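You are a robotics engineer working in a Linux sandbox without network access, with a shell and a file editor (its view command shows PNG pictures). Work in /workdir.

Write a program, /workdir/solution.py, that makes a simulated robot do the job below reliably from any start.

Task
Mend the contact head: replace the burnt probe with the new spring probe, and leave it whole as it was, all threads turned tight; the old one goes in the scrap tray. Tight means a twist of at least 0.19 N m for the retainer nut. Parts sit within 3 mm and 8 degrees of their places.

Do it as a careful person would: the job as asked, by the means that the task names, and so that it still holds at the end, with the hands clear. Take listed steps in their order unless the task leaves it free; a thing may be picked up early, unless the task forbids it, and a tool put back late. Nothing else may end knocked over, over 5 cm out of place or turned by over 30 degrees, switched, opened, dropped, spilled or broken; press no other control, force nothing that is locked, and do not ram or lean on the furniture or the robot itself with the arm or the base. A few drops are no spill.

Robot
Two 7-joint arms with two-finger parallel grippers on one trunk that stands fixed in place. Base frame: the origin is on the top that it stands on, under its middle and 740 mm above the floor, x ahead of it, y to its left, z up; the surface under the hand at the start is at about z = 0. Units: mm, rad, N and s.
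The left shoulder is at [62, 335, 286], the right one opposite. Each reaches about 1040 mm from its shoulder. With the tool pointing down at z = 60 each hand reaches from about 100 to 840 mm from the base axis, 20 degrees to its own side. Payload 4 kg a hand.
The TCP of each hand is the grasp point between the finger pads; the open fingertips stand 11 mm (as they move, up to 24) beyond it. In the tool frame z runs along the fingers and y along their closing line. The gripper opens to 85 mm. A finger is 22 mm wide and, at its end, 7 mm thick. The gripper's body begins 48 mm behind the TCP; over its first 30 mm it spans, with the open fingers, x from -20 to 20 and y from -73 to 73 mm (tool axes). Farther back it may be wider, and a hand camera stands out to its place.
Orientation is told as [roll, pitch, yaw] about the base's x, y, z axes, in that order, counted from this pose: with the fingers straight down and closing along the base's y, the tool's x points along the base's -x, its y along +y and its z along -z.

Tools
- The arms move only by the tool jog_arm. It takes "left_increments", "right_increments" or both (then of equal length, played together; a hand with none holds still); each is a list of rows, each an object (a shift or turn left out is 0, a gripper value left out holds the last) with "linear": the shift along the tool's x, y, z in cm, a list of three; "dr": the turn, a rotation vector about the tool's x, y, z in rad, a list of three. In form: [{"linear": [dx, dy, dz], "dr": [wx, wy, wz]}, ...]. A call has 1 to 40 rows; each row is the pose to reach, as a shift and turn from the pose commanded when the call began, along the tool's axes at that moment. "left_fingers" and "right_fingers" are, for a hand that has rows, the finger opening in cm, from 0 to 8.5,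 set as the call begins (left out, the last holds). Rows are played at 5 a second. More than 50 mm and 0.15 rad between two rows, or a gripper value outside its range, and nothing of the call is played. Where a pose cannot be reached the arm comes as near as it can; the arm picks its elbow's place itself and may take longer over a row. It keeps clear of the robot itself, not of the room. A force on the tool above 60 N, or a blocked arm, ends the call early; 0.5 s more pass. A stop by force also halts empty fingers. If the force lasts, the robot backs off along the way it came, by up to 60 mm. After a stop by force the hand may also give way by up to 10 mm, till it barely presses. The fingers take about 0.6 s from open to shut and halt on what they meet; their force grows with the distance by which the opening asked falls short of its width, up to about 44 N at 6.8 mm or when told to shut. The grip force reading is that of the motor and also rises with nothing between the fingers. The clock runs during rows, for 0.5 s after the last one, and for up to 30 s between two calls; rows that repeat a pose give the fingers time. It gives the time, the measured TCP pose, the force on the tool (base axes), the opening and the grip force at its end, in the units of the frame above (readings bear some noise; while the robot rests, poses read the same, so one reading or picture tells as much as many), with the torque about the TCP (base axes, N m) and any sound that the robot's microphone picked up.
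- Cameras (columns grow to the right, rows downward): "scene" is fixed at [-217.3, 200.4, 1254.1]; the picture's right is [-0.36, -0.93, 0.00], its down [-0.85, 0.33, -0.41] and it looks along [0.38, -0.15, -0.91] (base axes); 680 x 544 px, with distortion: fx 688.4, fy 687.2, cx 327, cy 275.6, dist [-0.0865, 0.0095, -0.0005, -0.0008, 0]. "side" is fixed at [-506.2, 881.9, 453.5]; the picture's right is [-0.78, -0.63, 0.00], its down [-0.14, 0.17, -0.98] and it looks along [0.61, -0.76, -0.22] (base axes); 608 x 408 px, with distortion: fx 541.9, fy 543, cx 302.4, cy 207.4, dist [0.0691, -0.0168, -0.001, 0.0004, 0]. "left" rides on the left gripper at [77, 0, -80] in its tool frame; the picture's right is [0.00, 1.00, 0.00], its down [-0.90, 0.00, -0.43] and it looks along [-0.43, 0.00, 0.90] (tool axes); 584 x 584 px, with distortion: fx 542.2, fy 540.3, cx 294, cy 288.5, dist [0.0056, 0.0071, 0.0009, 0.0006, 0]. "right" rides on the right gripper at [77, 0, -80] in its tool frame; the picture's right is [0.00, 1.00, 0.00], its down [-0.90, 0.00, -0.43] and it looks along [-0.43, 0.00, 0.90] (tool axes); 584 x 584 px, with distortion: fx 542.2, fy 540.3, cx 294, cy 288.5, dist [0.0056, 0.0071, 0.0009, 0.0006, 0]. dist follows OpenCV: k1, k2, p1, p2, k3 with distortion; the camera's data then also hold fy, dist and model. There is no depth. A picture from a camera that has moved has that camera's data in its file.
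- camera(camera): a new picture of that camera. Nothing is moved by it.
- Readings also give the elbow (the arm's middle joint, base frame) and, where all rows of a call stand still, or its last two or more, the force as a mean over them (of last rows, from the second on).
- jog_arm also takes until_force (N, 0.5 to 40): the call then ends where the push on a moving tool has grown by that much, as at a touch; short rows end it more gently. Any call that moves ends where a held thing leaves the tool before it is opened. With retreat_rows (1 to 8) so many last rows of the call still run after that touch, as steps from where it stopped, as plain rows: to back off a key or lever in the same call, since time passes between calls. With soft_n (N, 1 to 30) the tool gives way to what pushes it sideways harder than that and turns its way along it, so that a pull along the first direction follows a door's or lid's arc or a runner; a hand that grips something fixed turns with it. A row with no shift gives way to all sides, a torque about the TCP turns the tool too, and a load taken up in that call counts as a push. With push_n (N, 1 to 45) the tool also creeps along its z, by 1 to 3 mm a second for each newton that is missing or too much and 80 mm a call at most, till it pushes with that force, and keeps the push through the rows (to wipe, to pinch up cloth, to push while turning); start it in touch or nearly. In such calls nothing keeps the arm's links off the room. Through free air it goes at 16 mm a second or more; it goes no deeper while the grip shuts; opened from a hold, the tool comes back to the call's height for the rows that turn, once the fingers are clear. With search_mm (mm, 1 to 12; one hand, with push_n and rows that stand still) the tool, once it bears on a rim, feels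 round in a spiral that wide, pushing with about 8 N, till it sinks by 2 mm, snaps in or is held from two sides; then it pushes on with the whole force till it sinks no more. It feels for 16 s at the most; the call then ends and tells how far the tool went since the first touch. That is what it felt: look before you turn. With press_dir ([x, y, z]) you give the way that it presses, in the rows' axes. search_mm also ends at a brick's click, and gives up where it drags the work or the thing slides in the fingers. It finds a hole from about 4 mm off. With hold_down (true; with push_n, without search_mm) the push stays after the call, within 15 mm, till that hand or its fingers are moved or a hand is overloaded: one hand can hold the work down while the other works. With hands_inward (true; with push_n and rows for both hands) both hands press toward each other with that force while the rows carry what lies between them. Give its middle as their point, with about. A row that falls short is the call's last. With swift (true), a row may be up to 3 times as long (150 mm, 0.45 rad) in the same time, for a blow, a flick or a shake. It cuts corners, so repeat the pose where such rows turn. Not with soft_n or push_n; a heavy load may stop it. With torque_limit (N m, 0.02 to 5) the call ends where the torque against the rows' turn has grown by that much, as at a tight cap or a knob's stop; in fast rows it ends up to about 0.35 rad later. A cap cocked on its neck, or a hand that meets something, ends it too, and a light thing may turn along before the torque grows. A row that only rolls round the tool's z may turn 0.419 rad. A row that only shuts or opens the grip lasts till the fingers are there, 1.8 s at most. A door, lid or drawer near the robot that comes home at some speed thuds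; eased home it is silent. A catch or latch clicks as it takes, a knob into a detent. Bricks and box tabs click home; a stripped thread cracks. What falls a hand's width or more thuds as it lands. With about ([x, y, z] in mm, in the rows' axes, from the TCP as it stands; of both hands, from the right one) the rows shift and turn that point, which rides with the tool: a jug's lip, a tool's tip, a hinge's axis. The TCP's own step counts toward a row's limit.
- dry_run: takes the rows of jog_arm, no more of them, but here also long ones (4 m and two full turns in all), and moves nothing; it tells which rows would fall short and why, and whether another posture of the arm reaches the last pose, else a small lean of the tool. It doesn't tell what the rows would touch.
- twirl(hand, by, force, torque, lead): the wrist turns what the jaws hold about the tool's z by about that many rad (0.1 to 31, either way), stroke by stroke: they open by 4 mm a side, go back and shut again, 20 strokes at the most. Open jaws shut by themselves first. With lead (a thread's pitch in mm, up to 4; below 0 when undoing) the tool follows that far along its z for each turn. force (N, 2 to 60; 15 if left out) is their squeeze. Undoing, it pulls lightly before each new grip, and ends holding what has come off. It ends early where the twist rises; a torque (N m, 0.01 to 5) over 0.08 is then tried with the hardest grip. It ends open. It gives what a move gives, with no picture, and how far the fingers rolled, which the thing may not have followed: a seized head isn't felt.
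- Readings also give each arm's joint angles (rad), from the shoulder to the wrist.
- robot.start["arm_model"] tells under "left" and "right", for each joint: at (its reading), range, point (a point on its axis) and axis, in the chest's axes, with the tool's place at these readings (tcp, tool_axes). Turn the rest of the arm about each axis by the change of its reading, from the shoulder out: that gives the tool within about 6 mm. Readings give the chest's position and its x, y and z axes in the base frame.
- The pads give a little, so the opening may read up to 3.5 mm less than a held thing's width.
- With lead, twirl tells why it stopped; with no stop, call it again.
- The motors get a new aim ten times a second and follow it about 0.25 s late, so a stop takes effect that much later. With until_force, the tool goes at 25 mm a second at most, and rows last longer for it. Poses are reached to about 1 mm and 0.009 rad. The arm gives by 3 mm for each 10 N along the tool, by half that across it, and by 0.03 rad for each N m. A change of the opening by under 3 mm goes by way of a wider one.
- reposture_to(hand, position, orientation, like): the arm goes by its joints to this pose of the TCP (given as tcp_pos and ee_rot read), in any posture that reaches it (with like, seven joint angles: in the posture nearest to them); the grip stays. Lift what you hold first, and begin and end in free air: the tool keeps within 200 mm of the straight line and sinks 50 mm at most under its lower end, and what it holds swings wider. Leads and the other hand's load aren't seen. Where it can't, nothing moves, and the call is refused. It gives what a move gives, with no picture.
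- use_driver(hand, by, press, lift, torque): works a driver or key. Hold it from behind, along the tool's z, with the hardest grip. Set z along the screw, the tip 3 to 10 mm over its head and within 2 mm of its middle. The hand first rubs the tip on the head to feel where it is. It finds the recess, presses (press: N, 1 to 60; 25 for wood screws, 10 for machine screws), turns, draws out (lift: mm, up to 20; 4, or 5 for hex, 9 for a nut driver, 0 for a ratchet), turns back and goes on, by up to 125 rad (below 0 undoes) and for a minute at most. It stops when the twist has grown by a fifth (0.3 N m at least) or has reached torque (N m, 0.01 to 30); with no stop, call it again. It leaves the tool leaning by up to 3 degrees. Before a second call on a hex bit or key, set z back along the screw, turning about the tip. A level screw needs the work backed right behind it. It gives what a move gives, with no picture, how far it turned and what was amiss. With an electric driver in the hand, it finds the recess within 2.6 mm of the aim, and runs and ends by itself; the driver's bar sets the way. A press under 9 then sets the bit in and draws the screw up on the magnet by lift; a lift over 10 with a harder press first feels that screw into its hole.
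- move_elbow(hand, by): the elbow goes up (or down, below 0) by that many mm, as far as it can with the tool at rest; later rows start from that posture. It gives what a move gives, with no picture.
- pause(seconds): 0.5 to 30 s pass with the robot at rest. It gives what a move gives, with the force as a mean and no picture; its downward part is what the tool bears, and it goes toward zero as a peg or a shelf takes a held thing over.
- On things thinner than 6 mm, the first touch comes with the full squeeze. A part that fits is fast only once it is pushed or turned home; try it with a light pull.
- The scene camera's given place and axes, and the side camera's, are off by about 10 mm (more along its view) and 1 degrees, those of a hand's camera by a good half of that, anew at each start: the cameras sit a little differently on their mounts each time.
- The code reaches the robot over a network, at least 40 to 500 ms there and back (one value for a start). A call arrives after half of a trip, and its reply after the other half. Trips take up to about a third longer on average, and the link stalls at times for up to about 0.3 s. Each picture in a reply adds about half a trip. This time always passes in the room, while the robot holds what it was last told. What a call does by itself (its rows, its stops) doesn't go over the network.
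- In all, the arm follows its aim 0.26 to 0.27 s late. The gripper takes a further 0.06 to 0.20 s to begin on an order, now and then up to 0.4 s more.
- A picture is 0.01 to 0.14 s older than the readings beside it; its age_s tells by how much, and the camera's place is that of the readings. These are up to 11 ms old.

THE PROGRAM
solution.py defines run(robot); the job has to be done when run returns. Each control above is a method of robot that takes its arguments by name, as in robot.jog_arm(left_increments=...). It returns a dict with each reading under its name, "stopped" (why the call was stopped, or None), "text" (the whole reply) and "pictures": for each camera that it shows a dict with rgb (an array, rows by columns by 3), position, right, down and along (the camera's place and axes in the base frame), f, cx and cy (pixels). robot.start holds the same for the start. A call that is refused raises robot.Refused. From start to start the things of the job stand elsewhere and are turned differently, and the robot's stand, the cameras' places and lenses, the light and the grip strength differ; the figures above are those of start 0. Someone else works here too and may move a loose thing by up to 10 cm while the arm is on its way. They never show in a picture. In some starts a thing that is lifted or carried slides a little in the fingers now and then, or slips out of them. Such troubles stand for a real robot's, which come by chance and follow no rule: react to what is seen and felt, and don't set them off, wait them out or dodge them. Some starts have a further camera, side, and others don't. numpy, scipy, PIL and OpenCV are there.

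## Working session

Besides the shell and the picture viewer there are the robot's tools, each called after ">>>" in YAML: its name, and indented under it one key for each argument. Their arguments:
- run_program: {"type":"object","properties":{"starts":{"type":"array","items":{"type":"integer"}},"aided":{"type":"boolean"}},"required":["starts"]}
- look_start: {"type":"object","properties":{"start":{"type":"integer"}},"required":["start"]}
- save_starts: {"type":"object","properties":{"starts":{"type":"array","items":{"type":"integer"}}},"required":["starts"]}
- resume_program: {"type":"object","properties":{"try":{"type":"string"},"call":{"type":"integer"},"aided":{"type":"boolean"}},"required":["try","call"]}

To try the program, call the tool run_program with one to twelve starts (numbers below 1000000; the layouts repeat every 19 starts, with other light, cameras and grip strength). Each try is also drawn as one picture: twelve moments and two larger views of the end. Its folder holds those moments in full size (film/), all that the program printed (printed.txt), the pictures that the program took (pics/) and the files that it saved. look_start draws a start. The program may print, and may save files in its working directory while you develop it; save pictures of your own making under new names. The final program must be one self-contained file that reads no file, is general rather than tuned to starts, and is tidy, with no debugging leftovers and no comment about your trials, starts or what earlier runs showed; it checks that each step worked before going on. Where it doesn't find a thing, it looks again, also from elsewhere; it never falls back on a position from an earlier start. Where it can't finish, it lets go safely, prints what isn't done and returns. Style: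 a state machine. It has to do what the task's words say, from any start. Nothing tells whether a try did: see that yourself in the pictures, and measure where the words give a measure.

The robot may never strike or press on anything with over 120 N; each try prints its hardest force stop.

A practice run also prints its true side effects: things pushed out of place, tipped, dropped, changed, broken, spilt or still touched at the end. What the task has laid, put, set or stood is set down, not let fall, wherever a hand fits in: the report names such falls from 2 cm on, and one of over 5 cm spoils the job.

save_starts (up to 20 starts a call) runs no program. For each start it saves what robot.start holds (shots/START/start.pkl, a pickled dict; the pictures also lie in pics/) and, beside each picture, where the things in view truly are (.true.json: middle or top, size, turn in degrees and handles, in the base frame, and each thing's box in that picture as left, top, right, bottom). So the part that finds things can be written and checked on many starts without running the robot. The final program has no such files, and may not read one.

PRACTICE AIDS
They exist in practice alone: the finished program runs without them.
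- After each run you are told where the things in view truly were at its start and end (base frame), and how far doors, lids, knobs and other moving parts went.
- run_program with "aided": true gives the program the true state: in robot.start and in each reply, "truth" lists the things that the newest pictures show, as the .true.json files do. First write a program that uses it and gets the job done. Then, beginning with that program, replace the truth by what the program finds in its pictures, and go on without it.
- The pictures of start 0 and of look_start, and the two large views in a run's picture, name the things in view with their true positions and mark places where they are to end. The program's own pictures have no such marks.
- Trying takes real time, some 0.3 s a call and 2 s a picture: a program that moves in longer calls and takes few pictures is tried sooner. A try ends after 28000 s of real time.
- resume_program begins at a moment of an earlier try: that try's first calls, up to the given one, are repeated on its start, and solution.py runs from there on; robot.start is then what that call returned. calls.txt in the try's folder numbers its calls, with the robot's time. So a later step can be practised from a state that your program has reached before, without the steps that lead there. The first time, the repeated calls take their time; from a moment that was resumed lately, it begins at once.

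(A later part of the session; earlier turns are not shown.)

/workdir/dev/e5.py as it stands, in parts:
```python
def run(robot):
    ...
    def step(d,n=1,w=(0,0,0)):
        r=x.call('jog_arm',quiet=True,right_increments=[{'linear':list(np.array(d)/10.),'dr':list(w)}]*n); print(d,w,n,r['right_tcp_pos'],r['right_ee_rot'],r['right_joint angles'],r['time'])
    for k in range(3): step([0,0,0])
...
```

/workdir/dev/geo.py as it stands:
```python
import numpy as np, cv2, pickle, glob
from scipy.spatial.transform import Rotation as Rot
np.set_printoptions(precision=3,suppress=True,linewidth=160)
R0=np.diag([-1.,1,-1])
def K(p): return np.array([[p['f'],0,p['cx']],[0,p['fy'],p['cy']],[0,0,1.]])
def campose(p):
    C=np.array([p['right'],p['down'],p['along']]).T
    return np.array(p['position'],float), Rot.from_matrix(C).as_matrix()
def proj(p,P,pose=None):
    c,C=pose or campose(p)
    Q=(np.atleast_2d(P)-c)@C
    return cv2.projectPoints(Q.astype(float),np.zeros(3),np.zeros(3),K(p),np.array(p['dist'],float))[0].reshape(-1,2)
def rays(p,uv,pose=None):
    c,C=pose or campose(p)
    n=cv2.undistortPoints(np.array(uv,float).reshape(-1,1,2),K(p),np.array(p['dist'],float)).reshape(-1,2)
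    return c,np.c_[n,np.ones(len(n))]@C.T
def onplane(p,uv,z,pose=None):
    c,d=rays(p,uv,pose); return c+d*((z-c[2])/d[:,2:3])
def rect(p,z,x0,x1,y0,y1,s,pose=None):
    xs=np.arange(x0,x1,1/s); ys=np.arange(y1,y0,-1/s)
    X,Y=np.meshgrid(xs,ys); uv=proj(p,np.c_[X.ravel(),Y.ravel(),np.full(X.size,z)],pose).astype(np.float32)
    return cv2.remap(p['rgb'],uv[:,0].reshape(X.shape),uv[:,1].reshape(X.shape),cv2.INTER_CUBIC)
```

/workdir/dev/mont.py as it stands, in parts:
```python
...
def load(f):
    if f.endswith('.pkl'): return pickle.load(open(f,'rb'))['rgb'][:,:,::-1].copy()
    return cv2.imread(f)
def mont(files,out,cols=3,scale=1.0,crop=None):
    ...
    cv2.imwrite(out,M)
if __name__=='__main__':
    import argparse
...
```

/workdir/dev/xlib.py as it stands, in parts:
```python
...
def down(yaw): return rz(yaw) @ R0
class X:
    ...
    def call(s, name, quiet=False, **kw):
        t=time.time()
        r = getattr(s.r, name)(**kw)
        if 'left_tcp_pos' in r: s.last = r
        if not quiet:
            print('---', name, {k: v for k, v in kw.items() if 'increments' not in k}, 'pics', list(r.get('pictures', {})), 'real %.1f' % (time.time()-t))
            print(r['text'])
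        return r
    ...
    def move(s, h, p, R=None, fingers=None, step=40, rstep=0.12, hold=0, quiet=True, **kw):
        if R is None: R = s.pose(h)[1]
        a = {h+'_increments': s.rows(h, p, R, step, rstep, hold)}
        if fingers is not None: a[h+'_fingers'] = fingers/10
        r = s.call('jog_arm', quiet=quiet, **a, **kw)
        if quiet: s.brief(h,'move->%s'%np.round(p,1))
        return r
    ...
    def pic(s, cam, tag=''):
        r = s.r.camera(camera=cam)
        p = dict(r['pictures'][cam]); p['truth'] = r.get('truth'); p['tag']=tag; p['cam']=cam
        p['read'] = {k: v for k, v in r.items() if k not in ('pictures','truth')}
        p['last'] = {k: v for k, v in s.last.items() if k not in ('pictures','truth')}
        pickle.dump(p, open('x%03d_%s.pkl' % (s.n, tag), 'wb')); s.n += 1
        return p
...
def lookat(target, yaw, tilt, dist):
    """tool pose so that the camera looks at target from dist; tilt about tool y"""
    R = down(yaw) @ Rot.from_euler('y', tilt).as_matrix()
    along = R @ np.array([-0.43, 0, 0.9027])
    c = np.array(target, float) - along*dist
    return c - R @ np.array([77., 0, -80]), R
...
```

>>> resume_program:
  try: "005_start9"
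  call: 125
  aided: true

```text
start 9: the program ran to its end; ended at 443 s after 52 calls; force stops 0; side effects: none; picture: runs/006_start9/film.png
truly, at the start (base frame, mm): spring probe middle [418.0, -10.0, 55.0], turned 0.0 degrees; spring probe middle [444.0, -10.0, 55.0], turned 0.0 degrees; spring probe middle [219.0, -92.0, 23.0], turned 57.0 degrees; spring probe middle [522.0, -10.0, 55.0], turned 0.0 degrees; probe retainer middle [470.0, -10.0, 67.0], turned 0.0 degrees; retainer nut middle [470.0, -10.0, 83.0], turned 0.0 degrees; probe guard middle [470.0, -10.0, 71.0], turned 0.0 degrees; burnt probe middle [496.0, -10.0, 55.0], turned 0.0 degrees; scrap tray top [720.0, 10.0, 4.0], turned 0.0 degrees; leaflet middle [445.0, 209.0, 133.0], turned -1.0 degrees; spares block middle [260.0, -10.0, 8.0], turned 0.0 degrees; scrap tray middle [720.0, 10.0, 15.0], turned 0.0 degrees
truly, at the end (base frame, mm): spring probe middle [418.0, -10.0, 55.0], turned 0.0 degrees; spring probe middle [444.0, -10.0, 55.0], turned -1.0 degrees; spring probe middle [219.0, -92.0, 23.0], turned 57.0 degrees; spring probe middle [522.0, -10.0, 55.0], turned 0.0 degrees; probe retainer middle [440.0, -199.0, 5.0], turned 0.0 degrees; retainer nut middle [470.0, -121.0, 12.0], turned -113.0 degrees; probe guard middle [569.0, -160.0, 31.0], turned 0.0 degrees; burnt probe middle [700.0, -1.0, 27.0], turned -2.0 degrees; scrap tray top [720.0, 10.0, 4.0], turned 0.0 degrees; spares block middle [260.0, -10.0, 8.0], turned 0.0 degrees; leaflet middle [445.0, 209.0, 133.0], turned -1.0 degrees; scrap tray middle [720.0, 10.0, 15.0], turned 0.0 degrees
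 -59.1, 130.7] [0.002, -0.005, -0.003] [0.271, 0.585, -0.592, 1.803, 0.415, 0.874, 2.082] 416.5
[0, 0, -5] (0, 0, 0) 1 [399.5, -59.4, 135.1] [0.002, -0.005, -0.003] [0.267, 0.578, -0.597, 1.798, 0.41, 0.887, 2.087] 417.5
[0, 0, -5] (0, 0, 0) 1 [399.4, -59.4, 140.2] [0.003, -0.005, -0.003] [0.264, 0.569, -0.602, 1.791, 0.403, 0.899, 2.093] 418.5
[0, 0, -5] (0, 0, 0) 1 [399.8, -59.5, 144.7] [0.002, -0.005, -0.003] [0.258, 0.564, -0.607, 1.784, 0.398, 0.913, 2.098] 419.6
[0, 0, -5] (0, 0, 0) 1 [399.3, -59.5, 149.4] [0.002, -0.005, -0.003] [0.255, 0.555, -0.613, 1.78, 0.393, 0.925, 2.103] 420.6
[0, 0, 20] (0, 0, 0) 4 [399.4, -59.0, 130.6] [0.002, -0.005, -0.003] [0.271, 0.586, -0.595, 1.803, 0.417, 0.874, 2.079] 422.2
[0, 0, -20] (0, 0, 0) 4 [398.5, -59.2, 151.0] [0.002, -0.005, -0.003] [0.253, 0.553, -0.616, 1.778, 0.393, 0.929, 2.1] 423.8
[0, 0, 20] (0, 0, 0) 4 [400.1, -58.8, 131.8] [0.002, -0.005, -0.003] [0.267, 0.585, -0.599, 1.799, 0.419, 0.88, 2.079] 425.4
[0, 0, -20] (0, 0, 0) 4 [400.1, -59.9, 150.7] [0.002, -0.005, -0.003] [0.265, 0.55, -0.595, 1.777, 0.379, 0.925, 2.117] 427.1
[0, 0, 20] (0, 0, 0) 4 [399.2, -60.6, 130.3] [0.002, -0.005, -0.003] [0.278, 0.579, -0.578, 1.808, 0.405, 0.869, 2.093] 428.7
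[0, 0, -20] (0, 0, 0) 4 [399.9, -60.5, 149.4] [0.002, -0.005, -0.003] [0.262, 0.552, -0.599, 1.78, 0.382, 0.922, 2.114] 430.3
[0, 30, 0] (0, 0, 0) 4 [400.1, -29.9, 150.5] [0.002, -0.005, -0.003] [0.332, 0.588, -0.592, 1.712, 0.391, 0.956, 2.065] 431.9
[0, -30, 0] (0, 0, 0) 4 [400.0, -59.4, 149.3] [0.002, -0.005, -0.003] [0.262, 0.555, -0.602, 1.778, 0.386, 0.923, 2.108] 433.5
[0, 30, 0] (0, 0, 0) 4 [399.4, -30.6, 148.9] [0.002, -0.005, -0.003] [0.328, 0.59, -0.595, 1.717, 0.396, 0.953, 2.059] 435.1
[0, -30, 0] (0, 0, 0) 4 [399.4, -60.8, 150.3] [0.002, -0.005, -0.003] [0.255, 0.552, -0.609, 1.782, 0.387, 0.925, 2.108] 436.7
[0, 30, 0] (0, 0, 0) 4 [398.9, -31.6, 150.2] [0.002, -0.005, -0.003] [0.323, 0.586, -0.602, 1.719, 0.396, 0.955, 2.059] 438.4
[0, -30, 0] (0, 0, 0) 4 [399.6, -60.1, 150.2] [0.002, -0.005, -0.003] [0.253, 0.555, -0.613, 1.778, 0.391, 0.927, 2.105] 440.0
[0, 0, 0] (0.004, 0, 0) 1 [399.9, -60.2, 150.1] [-0.007, -0.007, -0.004] [0.262, 0.557, -0.609, 1.773, 0.396, 0.935, 2.098] 441.0
[0, 0, 0] (0.004, 0, 0) 1 [399.7, -60.4, 149.1] [-0.007, -0.005, -0.003] [0.262, 0.559, -0.607, 1.775, 0.398, 0.932, 2.098] 442.1
[0, 0, 0] (0.004, 0, 0) 1 [399.9, -60.3, 149.2] [-0.016, -0.007, -0.003] [0.271, 0.559, -0.604, 1.772, 0.401, 0.941, 2.091] 443.1
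```

```bash
cd /workdir/runs/006*; cat printed.txt
```

```text
move->[400 -60 150] right t 384.9 p [399.5, -59.4, 149.7] rot [0.004, -0.007, 0.0] F [0.3, 0.0, 0.2] M [0.01, -0.01, -0.03] w 40.4 g 0.0 q [0.258, 0.553, -0.609, 1.78, 0.391, 0.923, 2.107] stop None
[0, 0, 0] (0, 0, 0) 1 [399.6, -59.2, 149.4] [0.002, -0.005, -0.003] [0.258, 0.555, -0.607, 1.778, 0.389, 0.925, 2.105] 385.9
[0, 0, 0] (0, 0, 0) 1 [399.6, -59.2, 149.5] [0.002, -0.005, -0.003] [0.258, 0.555, -0.607, 1.778, 0.389, 0.925, 2.105] 387.0
[0, 0, 0] (0, 0, 0) 1 [399.6, -59.2, 149.4] [0.002, -0.005, -0.003] [0.258, 0.555, -0.607, 1.778, 0.389, 0.925, 2.105] 388.0
[-0.3, 0, 0] (0, 0, 0) 1 [399.6, -59.2, 149.4] [0.002, -0.005, -0.003] [0.258, 0.555, -0.607, 1.778, 0.389, 0.925, 2.105] 389.0
[-0.3, 0, 0] (0, 0, 0) 1 [400.7, -59.1, 149.2] [0.002, -0.005, -0.003] [0.258, 0.557, -0.607, 1.775, 0.389, 0.925, 2.107] 390.0
[-0.3, 0, 0] (0, 0, 0) 1 [400.7, -59.1, 149.2] [0.002, -0.005, -0.003] [0.258, 0.557, -0.607, 1.775, 0.389, 0.925, 2.107] 391.0
[-0.3, 0, 0] (0, 0, 0) 1 [400.7, -59.1, 149.2] [0.002, -0.005, -0.003] [0.258, 0.557, -0.607, 1.775, 0.389, 0.925, 2.107] 392.1
[-0.3, 0, 0] (0, 0, 0) 1 [401.6, -59.0, 149.3] [0.002, -0.005, -0.003] [0.258, 0.559, -0.607, 1.773, 0.391, 0.927, 2.107] 393.0
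[-0.3, 0, 0] (0, 0, 0) 1 [401.5, -60.1, 150.5] [0.003, -0.005, -0.003] [0.255, 0.557, -0.609, 1.773, 0.389, 0.929, 2.11] 394.0
[0.3, 0, 0] (0, 0, 0) 1 [401.5, -60.1, 150.3] [0.002, -0.005, -0.003] [0.255, 0.557, -0.609, 1.773, 0.389, 0.929, 2.11] 395.1
[0.3, 0, 0] (0, 0, 0) 1 [400.5, -60.2, 150.3] [0.002, -0.005, -0.003] [0.255, 0.555, -0.609, 1.777, 0.389, 0.927, 2.108] 396.1
[0.3, 0, 0] (0, 0, 0) 1 [400.6, -60.2, 150.3] [0.002, -0.005, -0.003] [0.255, 0.555, -0.609, 1.777, 0.389, 0.927, 2.108] 397.1
[0.3, 0, 0] (0, 0, 0) 1 [400.6, -60.2, 150.3] [0.002, -0.005, -0.003] [0.255, 0.555, -0.609, 1.777, 0.389, 0.927, 2.108] 398.2
[0.3, 0, 0] (0, 0, 0) 1 [399.3, -59.4, 150.1] [0.002, -0.005, -0.003] [0.258, 0.555, -0.609, 1.778, 0.389, 0.927, 2.105] 399.3
[0.3, 0, 0] (0, 0, 0) 1 [399.5, -59.4, 150.2] [0.002, -0.005, -0.003] [0.257, 0.555, -0.609, 1.778, 0.389, 0.927, 2.105] 400.3
[0, 0.3, 0] (0, 0, 0) 1 [399.4, -59.4, 150.2] [0.002, -0.005, -0.003] [0.257, 0.555, -0.609, 1.778, 0.389, 0.927, 2.105] 401.3
[0, 0.3, 0] (0, 0, 0) 1 [399.5, -59.4, 150.2] [0.002, -0.005, -0.003] [0.257, 0.555, -0.609, 1.778, 0.389, 0.927, 2.105] 402.3
[0, 0.3, 0] (0, 0, 0) 1 [399.5, -59.4, 150.2] [0.002, -0.005, -0.003] [0.257, 0.555, -0.609, 1.778, 0.389, 0.927, 2.105] 403.3
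[0, 0.3, 0] (0, 0, 0) 1 [399.1, -58.2, 150.2] [0.002, -0.005, -0.003] [0.26, 0.555, -0.609, 1.777, 0.389, 0.927, 2.103] 404.3
[0, 0.3, 0] (0, 0, 0) 1 [399.1, -58.3, 150.1] [0.002, -0.005, -0.003] [0.26, 0.555, -0.609, 1.777, 0.389, 0.927, 2.103] 405.3
[0, 0.3, 0] (0, 0, 0) 1 [399.1, -58.2, 150.2] [0.002, -0.005, -0.003] [0.26, 0.555, -0.609, 1.777, 0.389, 0.927, 2.103] 406.4
[0, -0.3, 0] (0, 0, 0) 1 [399.1, -58.3, 150.1] [0.002, -0.005, -0.003] [0.26, 0.555, -0.609, 1.777, 0.389, 0.927, 2.103] 407.4
[0, -0.3, 0] (0, 0, 0) 1 [399.1, -58.3, 150.1] [0.002, -0.005, -0.003] [0.26, 0.555, -0.609, 1.777, 0.389, 0.927, 2.103] 408.4
[0, -0.3, 0] (0, 0, 0) 1 [399.3, -59.7, 150.0] [0.002, -0.005, -0.003] [0.257, 0.555, -0.609, 1.778, 0.389, 0.925, 2.105] 409.5
[0, -0.3, 0] (0, 0, 0) 1 [399.3, -59.6, 150.0] [0.002, -0.005, -0.003] [0.257, 0.555, -0.609, 1.778, 0.389, 0.927, 2.105] 410.5
[0, -0.3, 0] (0, 0, 0) 1 [399.3, -59.6, 150.0] [0.002, -0.005, -0.003] [0.257, 0.555, -0.609, 1.778, 0.389, 0.927, 2.105] 411.5
[0, -0.3, 0] (0, 0, 0) 1 [399.3, -59.7, 150.0] [0.002, -0.005, -0.003] [0.257, 0.555, -0.609, 1.778, 0.389, 0.927, 2.105] 412.5
[0, 0, 5] (0, 0, 0) 1 [398.8, -60.5, 144.1] [0.002, -0.005, -0.003] [0.258, 0.562, -0.604, 1.791, 0.396, 0.908, 2.1] 413.5
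[0, 0, 5] (0, 0, 0) 1 [400.0, -60.4, 140.1] [0.002, -0.005, -0.003] [0.262, 0.571, -0.6, 1.791, 0.401, 0.901, 2.096] 414.5
[0, 0, 5] (0, 0, 0) 1 [399.2, -59.2, 135.6] [0.002, -0.005, -0.003] [0.267, 0.576, -0.597, 1.798, 0.408, 0.887, 2.087] 415.5
[0, 0, 5] (0, 0, 0) 1 [399.5, -59.1, 130.7] [0.002, -0.005, -0.003] [0.271, 0.585, -0.592, 1.803, 0.415, 0.874, 2.082] 416.5
[0, 0, -5] (0, 0, 0) 1 [399.5, -59.4, 135.1] [0.002, -0.005, -0.003] [0.267, 0.578, -0.597, 1.798, 0.41, 0.887, 2.087] 417.5
[0, 0, -5] (0, 0, 0) 1 [399.4, -59.4, 140.2] [0.003, -0.005, -0.003] [0.264, 0.569, -0.602, 1.791, 0.403, 0.899, 2.093] 418.5
[0, 0, -5] (0, 0, 0) 1 [399.8, -59.5, 144.7] [0.002, -0.005, -0.003] [0.258, 0.564, -0.607, 1.784, 0.398, 0.913, 2.098] 419.6
[0, 0, -5] (0, 0, 0) 1 [399.3, -59.5, 149.4] [0.002, -0.005, -0.003] [0.255, 0.555, -0.613, 1.78, 0.393, 0.925, 2.103] 420.6
[0, 0, 20] (0, 0, 0) 4 [399.4, -59.0, 130.6] [0.002, -0.005, -0.003] [0.271, 0.586, -0.595, 1.803, 0.417, 0.874, 2.079] 422.2
[0, 0, -20] (0, 0, 0) 4 [398.5, -59.2, 151.0] [0.002, -0.005, -0.003] [0.253, 0.553, -0.616, 1.778, 0.393, 0.929, 2.1] 423.8
[0, 0, 20] (0, 0, 0) 4 [400.1, -58.8, 131.8] [0.002, -0.005, -0.003] [0.267, 0.585, -0.599, 1.799, 0.419, 0.88, 2.079] 425.4
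[0, 0, -20] (0, 0, 0) 4 [400.1, -59.9, 150.7] [0.002, -0.005, -0.003] [0.265, 0.55, -0.595, 1.777, 0.379, 0.925, 2.117] 427.1
[0, 0, 20] (0, 0, 0) 4 [399.2, -60.6, 130.3] [0.002, -0.005, -0.003] [0.278, 0.579, -0.578, 1.808, 0.405, 0.869, 2.093] 428.7
[0, 0, -20] (0, 0, 0) 4 [399.9, -60.5, 149.4] [0.002, -0.005, -0.003] [0.262, 0.552, -0.599, 1.78, 0.382, 0.922, 2.114] 430.3
[0, 30, 0] (0, 0, 0) 4 [400.1, -29.9, 150.5] [0.002, -0.005, -0.003] [0.332, 0.588, -0.592, 1.712, 0.391, 0.956, 2.065] 431.9
[0, -30, 0] (0, 0, 0) 4 [400.0, -59.4, 149.3] [0.002, -0.005, -0.003] [0.262, 0.555, -0.602, 1.778, 0.386, 0.923, 2.108] 433.5
[0, 30, 0] (0, 0, 0) 4 [399.4, -30.6, 148.9] [0.002, -0.005, -0.003] [0.328, 0.59, -0.595, 1.717, 0.396, 0.953, 2.059] 435.1
[0, -30, 0] (0, 0, 0) 4 [399.4, -60.8, 150.3] [0.002, -0.005, -0.003] [0.255, 0.552, -0.609, 1.782, 0.387, 0.925, 2.108] 436.7
[0, 30, 0] (0, 0, 0) 4 [398.9, -31.6, 150.2] [0.002, -0.005, -0.003] [0.323, 0.586, -0.602, 1.719, 0.396, 0.955, 2.059] 438.4
[0, -30, 0] (0, 0, 0) 4 [399.6, -60.1, 150.2] [0.002, -0.005, -0.003] [0.253, 0.555, -0.613, 1.778, 0.391, 0.927, 2.105] 440.0
[0, 0, 0] (0.004, 0, 0) 1 [399.9, -60.2, 150.1] [-0.007, -0.007, -0.004] [0.262, 0.557, -0.609, 1.773, 0.396, 0.935, 2.098] 441.0
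[0, 0, 0] (0.004, 0, 0) 1 [399.7, -60.4, 149.1] [-0.007, -0.005, -0.003] [0.262, 0.559, -0.607, 1.775, 0.398, 0.932, 2.098] 442.1
[0, 0, 0] (0.004, 0, 0) 1 [399.9, -60.3, 149.2] [-0.016, -0.007, -0.003] [0.271, 0.559, -0.604, 1.772, 0.401, 0.941, 2.091] 443.1
```

```bash
cd /workdir/dev && cat > e6.py <<'EOF'
def run(robot):
    x = X(robot)
    # left camera looks level at the right hand
    tgt=np.array([330,-150,330.])
    x.move('right',[330,-150,300],down(-np.pi/2))
    x.move('left',[400,220,400],down(-np.pi/2))
    p,R=lookat(tgt+[0,0,90],-np.pi/2,-1.0,400)
    print(p)
    x.move('left',p,R)
    for yaw,w in ((-np.pi/2,85),(0,85),(0,12),(-np.pi/2,12),(-np.pi,40)):
        x.move('right',[330,-150,300],down(yaw),fingers=w,hold=3)
        x.pic('left','hand')
    x.move('left',[400,220,400],down(-np.pi/2))
    x.move('left',[330,280,400],down(-np.pi))
    x.move('right',[330,-200,300],down(-np.pi))
    for t in ([0,0,100],[60,-330,100],[60,330,100]):
        t=np.array(t,float); d=t-[380,-150,0]; yaw=np.arctan2(d[1],d[0]); yaw-=2*np.pi*(yaw>0)
        R=down(yaw)@Rot.from_euler('y',-0.6).as_matrix()
        x.move('right',[330,-150,200],R)
        x.pic('right','base')
EOF
cat xlib.py e6.py > ../solution.py
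```

```text
(no output)
```

>>> run_program:
  starts: [7]
  aided: true

```text
start 7: the program ran to its end; ended at 47 s after 22 calls; force stops 0; side effects: none; picture: runs/007_start7/film.png
truly, at the start (base frame, mm): spring probe middle [240.0, 132.0, 55.0], turned -90.0 degrees; spring probe middle [240.0, 106.0, 55.0], turned -90.0 degrees; spring probe middle [310.0, 0.0, 23.0], turned -88.0 degrees; probe retainer middle [240.0, 80.0, 67.0], turned -90.0 degrees; retainer nut middle [240.0, 80.0, 83.0], turned -90.0 degrees; probe guard middle [240.0, 80.0, 71.0], turned -90.0 degrees; scrap tray top [260.0, -170.0, 4.0], turned -90.0 degrees; leaflet middle [561.0, 195.0, 133.0], turned -89.0 degrees; scrap tray middle [260.0, -170.0, 15.0], turned -90.0 degrees; spares block middle [240.0, 290.0, 8.0], turned -90.0 degrees
truly, at the end (base frame, mm): spring probe middle [240.0, 132.0, 55.0], turned -90.0 degrees; spring probe middle [240.0, 106.0, 55.0], turned -90.0 degrees; spring probe middle [310.0, 0.0, 23.0], turned -88.0 degrees; spring probe middle [240.0, 28.0, 55.0], turned -90.0 degrees; probe retainer middle [240.0, 80.0, 67.0], turned -90.0 degrees; retainer nut middle [240.0, 80.0, 83.0], turned -90.0 degrees; probe guard middle [240.0, 80.0, 71.0], turned -90.0 degrees; burnt probe middle [240.0, 54.0, 55.0], turned -90.0 degrees; scrap tray top [260.0, -170.0, 4.0], turned -90.0 degrees; scrap tray middle [260.0, -170.0, 15.0], turned -90.0 degrees; leaflet middle [561.0, 195.0, 133.0], turned -89.0 degrees; spares block middle [240.0, 290.0, 8.0], turned -90.0 degrees
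8, -1.822] stop None
[330.         137.84938347 491.92842858]
move->[330.  137.8 491.9] left t 10.0 p [330.8, 138.3, 492.1] rot [-0.007, -1.0, -1.567] F [0.1, 0.3, 0.6] M [0.01, 0.0, 0.0] w 85.5 g 0.1 q [0.642, -0.134, 0.784, 1.81, -0.892, 1.599, -1.388] stop None
move->[ 330 -150  300] right t 11.7 p [329.5, -150.0, 299.8] rot [0.0, 0.002, -1.567] F [-0.1, -0.5, 0.2] M [-0.01, 0.0, -0.02] w 85.2 g 0.0 q [0.002, 0.091, -0.63, 1.808, 0.054, 1.258, 0.927] stop None
move->[ 330 -150  300] right t 16.6 p [329.7, -149.2, 300.5] rot [0.0, -0.002, -0.004] F [0.2, 0.4, 0.4] M [0.0, -0.01, 0.01] w 85.2 g 0.0 q [-0.098, 0.105, -0.75, 1.803, 0.077, 1.262, 2.464] stop None
move->[ 330 -150  300] right t 18.9 p [329.7, -150.6, 299.4] rot [0.0, -0.002, 0.004] F [-1.0, -0.5, -0.5] M [-0.01, -0.01, 0.0] w 12.2 g 0.0 q [-0.103, 0.103, -0.75, 1.806, 0.075, 1.258, 2.477] stop None
move->[ 330 -150  300] right t 23.7 p [331.0, -149.6, 300.3] rot [-0.002, 0.0, -1.571] F [0.5, 0.6, 0.6] M [0.01, 0.03, 0.03] w 12.2 g 0.0 q [0.035, 0.094, -0.595, 1.801, 0.054, 1.264, 0.927] stop None
move->[ 330 -150  300] right t 28.6 p [329.4, -149.9, 300.2] rot [0.0, 0.0, 3.139] F [-0.2, -0.4, -0.6] M [0.0, 0.0, -0.04] w 40.3 g 0.1 q [0.148, 0.08, -0.469, 1.81, 0.038, 1.262, -0.632] stop None
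move->[400 220 400] left t 31.9 p [400.1, 220.2, 398.9] rot [-0.002, -0.005, -1.569] F [0.3, 0.1, -1.4] M [0.02, -0.02, -0.01] w 85.5 g 0.1 q [0.763, 0.099, 0.525, 1.47, -0.056, 1.585, -1.813] stop None
move->[330 280 400] left t 35.7 p [330.0, 279.3, 399.9] rot [0.002, 0.002, 3.14] F [-0.4, -0.1, 0.1] M [0.01, 0.02, 0.0] w 85.5 g 0.0 q [0.822, -0.131, 0.548, 1.665, 0.066, 1.587, -0.274] stop None
move->[ 330 -200  300] right t 37.0 p [329.5, -200.1, 298.9] rot [-0.002, 0.0, 3.138] F [-0.4, -0.1, 0.2] M [-0.02, 0.0, 0.01] w 40.3 g 0.0 q [0.051, 0.012, -0.394, 1.878, 0.003, 1.251, -0.449] stop None
move->[ 330 -150  200] right t 39.1 p [330.7, -150.5, 200.1] rot [0.002, -0.599, 2.766] F [0.7, 1.2, 0.0] M [0.01, 0.01, 0.04] w 40.3 g 0.1 q [-0.003, 0.545, -0.387, 1.735, -0.202, 1.353, -0.663] stop None
move->[ 330 -150  200] right t 42.2 p [329.7, -150.4, 200.8] rot [0.0, -0.597, -2.623] F [0.5, -0.6, -0.3] M [0.01, 0.03, -0.03] w 40.3 g 0.1 q [0.243, 0.667, -0.524, 1.552, 0.176, 1.592, -0.298] stop None
move->[ 330 -150  200] right t 46.2 p [330.1, -150.2, 199.1] rot [0.007, -0.6, 2.154] F [-0.1, 0.0, -0.2] M [-0.03, -0.02, 0.0] w 40.3 g 0.0 q [-0.134, 0.384, -0.295, 1.995, -0.483, 1.103, -0.848] stop None
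```

```bash
cd /workdir/runs/007*; cat printed.txt; python3 ../../dev/mont.py x*.pkl -c 4 -s 0.85
```

```text
move->[ 330 -150  300] right t 3.6 p [330.5, -150.5, 299.8] rot [-0.002, -0.002, -1.568] F [0.0, 0.1, -0.1] M [0.0, -0.02, -0.03] w 85.2 g 0.0 q [0.005, 0.098, -0.63, 1.803, 0.059, 1.264, 0.923] stop None
move->[400 220 400] left t 7.3 p [399.6, 219.2, 401.3] rot [0.005, 0.001, -1.571] F [0.2, -0.4, -0.5] M [0.02, -0.02, 0.04] w 85.5 g 0.0 q [0.785, 0.096, 0.536, 1.466, -0.047, 1.588, -1.822] stop None
[330.         137.84938347 491.92842858]
move->[330.  137.8 491.9] left t 10.0 p [330.8, 138.3, 492.1] rot [-0.007, -1.0, -1.567] F [0.1, 0.3, 0.6] M [0.01, 0.0, 0.0] w 85.5 g 0.1 q [0.642, -0.134, 0.784, 1.81, -0.892, 1.599, -1.388] stop None
move->[ 330 -150  300] right t 11.7 p [329.5, -150.0, 299.8] rot [0.0, 0.002, -1.567] F [-0.1, -0.5, 0.2] M [-0.01, 0.0, -0.02] w 85.2 g 0.0 q [0.002, 0.091, -0.63, 1.808, 0.054, 1.258, 0.927] stop None
move->[ 330 -150  300] right t 16.6 p [329.7, -149.2, 300.5] rot [0.0, -0.002, -0.004] F [0.2, 0.4, 0.4] M [0.0, -0.01, 0.01] w 85.2 g 0.0 q [-0.098, 0.105, -0.75, 1.803, 0.077, 1.262, 2.464] stop None
move->[ 330 -150  300] right t 18.9 p [329.7, -150.6, 299.4] rot [0.0, -0.002, 0.004] F [-1.0, -0.5, -0.5] M [-0.01, -0.01, 0.0] w 12.2 g 0.0 q [-0.103, 0.103, -0.75, 1.806, 0.075, 1.258, 2.477] stop None
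move->[ 330 -150  300] right t 23.7 p [331.0, -149.6, 300.3] rot [-0.002, 0.0, -1.571] F [0.5, 0.6, 0.6] M [0.01, 0.03, 0.03] w 12.2 g 0.0 q [0.035, 0.094, -0.595, 1.801, 0.054, 1.264, 0.927] stop None
move->[ 330 -150  300] right t 28.6 p [329.4, -149.9, 300.2] rot [0.0, 0.0, 3.139] F [-0.2, -0.4, -0.6] M [0.0, 0.0, -0.04] w 40.3 g 0.1 q [0.148, 0.08, -0.469, 1.81, 0.038, 1.262, -0.632] stop None
move->[400 220 400] left t 31.9 p [400.1, 220.2, 398.9] rot [-0.002, -0.005, -1.569] F [0.3, 0.1, -1.4] M [0.02, -0.02, -0.01] w 85.5 g 0.1 q [0.763, 0.099, 0.525, 1.47, -0.056, 1.585, -1.813] stop None
move->[330 280 400] left t 35.7 p [330.0, 279.3, 399.9] rot [0.002, 0.002, 3.14] F [-0.4, -0.1, 0.1] M [0.01, 0.02, 0.0] w 85.5 g 0.0 q [0.822, -0.131, 0.548, 1.665, 0.066, 1.587, -0.274] stop None
move->[ 330 -200  300] right t 37.0 p [329.5, -200.1, 298.9] rot [-0.002, 0.0, 3.138] F [-0.4, -0.1, 0.2] M [-0.02, 0.0, 0.01] w 40.3 g 0.0 q [0.051, 0.012, -0.394, 1.878, 0.003, 1.251, -0.449] stop None
move->[ 330 -150  200] right t 39.1 p [330.7, -150.5, 200.1] rot [0.002, -0.599, 2.766] F [0.7, 1.2, 0.0] M [0.01, 0.01, 0.04] w 40.3 g 0.1 q [-0.003, 0.545, -0.387, 1.735, -0.202, 1.353, -0.663] stop None
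move->[ 330 -150  200] right t 42.2 p [329.7, -150.4, 200.8] rot [0.0, -0.597, -2.623] F [0.5, -0.6, -0.3] M [0.01, 0.03, -0.03] w 40.3 g 0.1 q [0.243, 0.667, -0.524, 1.552, 0.176, 1.592, -0.298] stop None
move->[ 330 -150  200] right t 46.2 p [330.1, -150.2, 199.1] rot [0.007, -0.6, 2.154] F [-0.1, 0.0, -0.2] M [-0.03, -0.02, 0.0] w 40.3 g 0.0 q [-0.134, 0.384, -0.295, 1.995, -0.483, 1.103, -0.848] stop None
```

View /workdir/v/m.png

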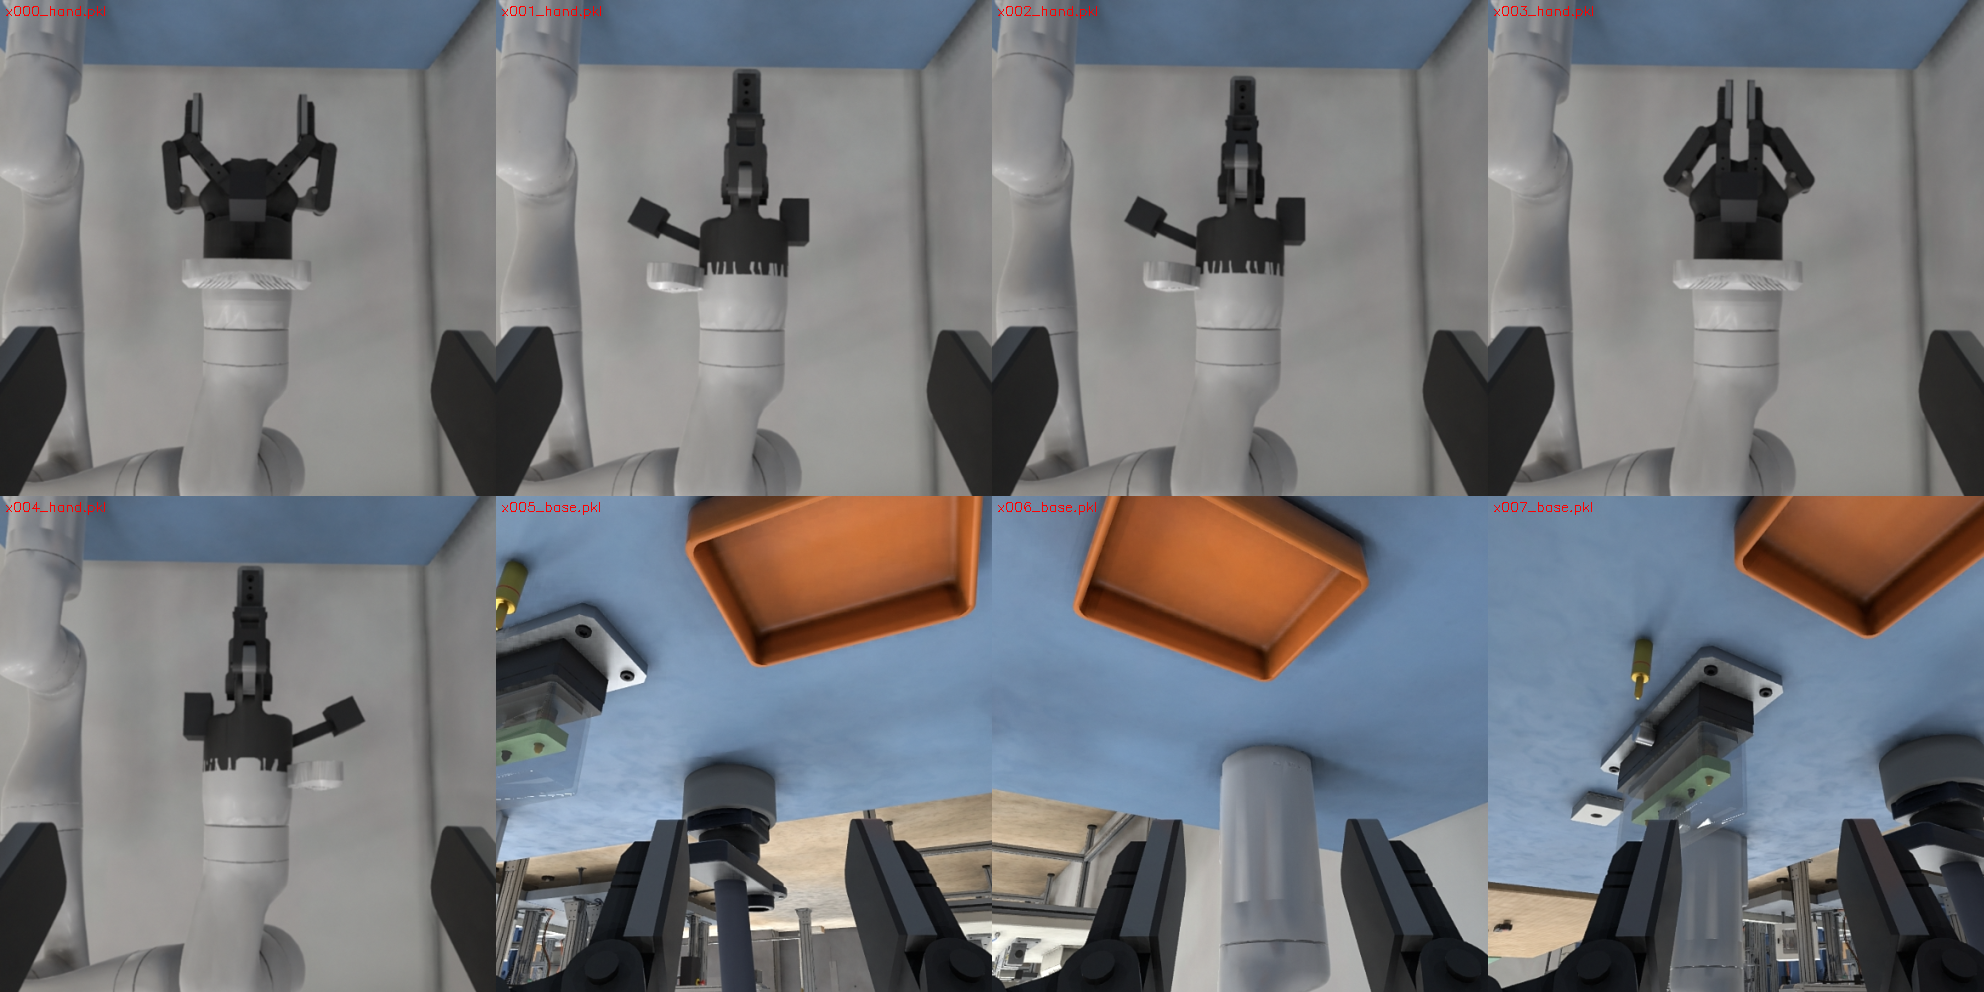

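```bash
cd /workdir/dev; cat > a3.py <<'EOF'
from geo import *
from mont import mont
def plane(p,o,a,b,ra,rb,s,g=20):
    A,B=np.meshgrid(np.arange(ra[0],ra[1],1/s),np.arange(rb[1],rb[0],-1/s))
    P=o+A.reshape(-1,1)*a+B.reshape(-1,1)*b
    uv=proj(p,P).astype(np.float32)
    im=cv2.remap(p['rgb'],uv[:,0].reshape(A.shape),uv[:,1].reshape(A.shape),cv2.INTER_CUBIC)[:,:,::-1].copy()
    im=(255*(im/255.)**0.7).astype(np.uint8)
    ov=im.copy()
    for k in range(int(np.ceil(ra[0]/g))*g,ra[1],g):
        x=int((k-ra[0])*s); cv2.line(ov,(x,0),(x,9999),(0,0,255) if k%(5*g)==0 else (0,200,0),1); 
        if k%(2*g)==0: cv2.putText(im,str(k),(x,12),0,0.35,(255,0,0)); cv2.putText(ov,str(k),(x,12),0,0.35,(255,0,0))
    for k in range(int(np.ceil(rb[0]/g))*g,rb[1],g):
        y=int((rb[1]-k)*s); cv2.line(ov,(0,y),(9999,y),(0,0,255) if k%(5*g)==0 else (0,200,0),1); cv2.putText(im,str(k),(0,y),0,0.35,(255,0,0)); cv2.putText(ov,str(k),(0,y),0,0.35,(255,0,0))
    return cv2.addWeighted(im,0.65,ov,0.35,0)
if __name__=='__main__':
    ims=[]
    for i in (0,2,3):
        p=pickle.load(open('/workdir/runs/007_start7/x%03d_hand.pkl'%i,'rb'))
        ims.append(plane(p,np.array(p['last']['right_tcp_pos']),np.array([1,0,0]),np.array([0,0,1]),(-120,120),(-40,240),2.6))
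    mont(ims,'/workdir/v/m.png',3)
    ims=[]
    for i in (0,2,5,9,3,8):
        s=pickle.load(open(f'/workdir/shots/{i}/start.pkl','rb'))
        ims.append(plane(s['pictures']['scene'],np.zeros(3),np.array([1,0,0]),np.array([0,1,0]),(-300,1100),(-800,800),0.45,100))
    mont(ims,'/workdir/v/m2.png',3)
EOF
python3 a3.py
```

```text
(no output)
```

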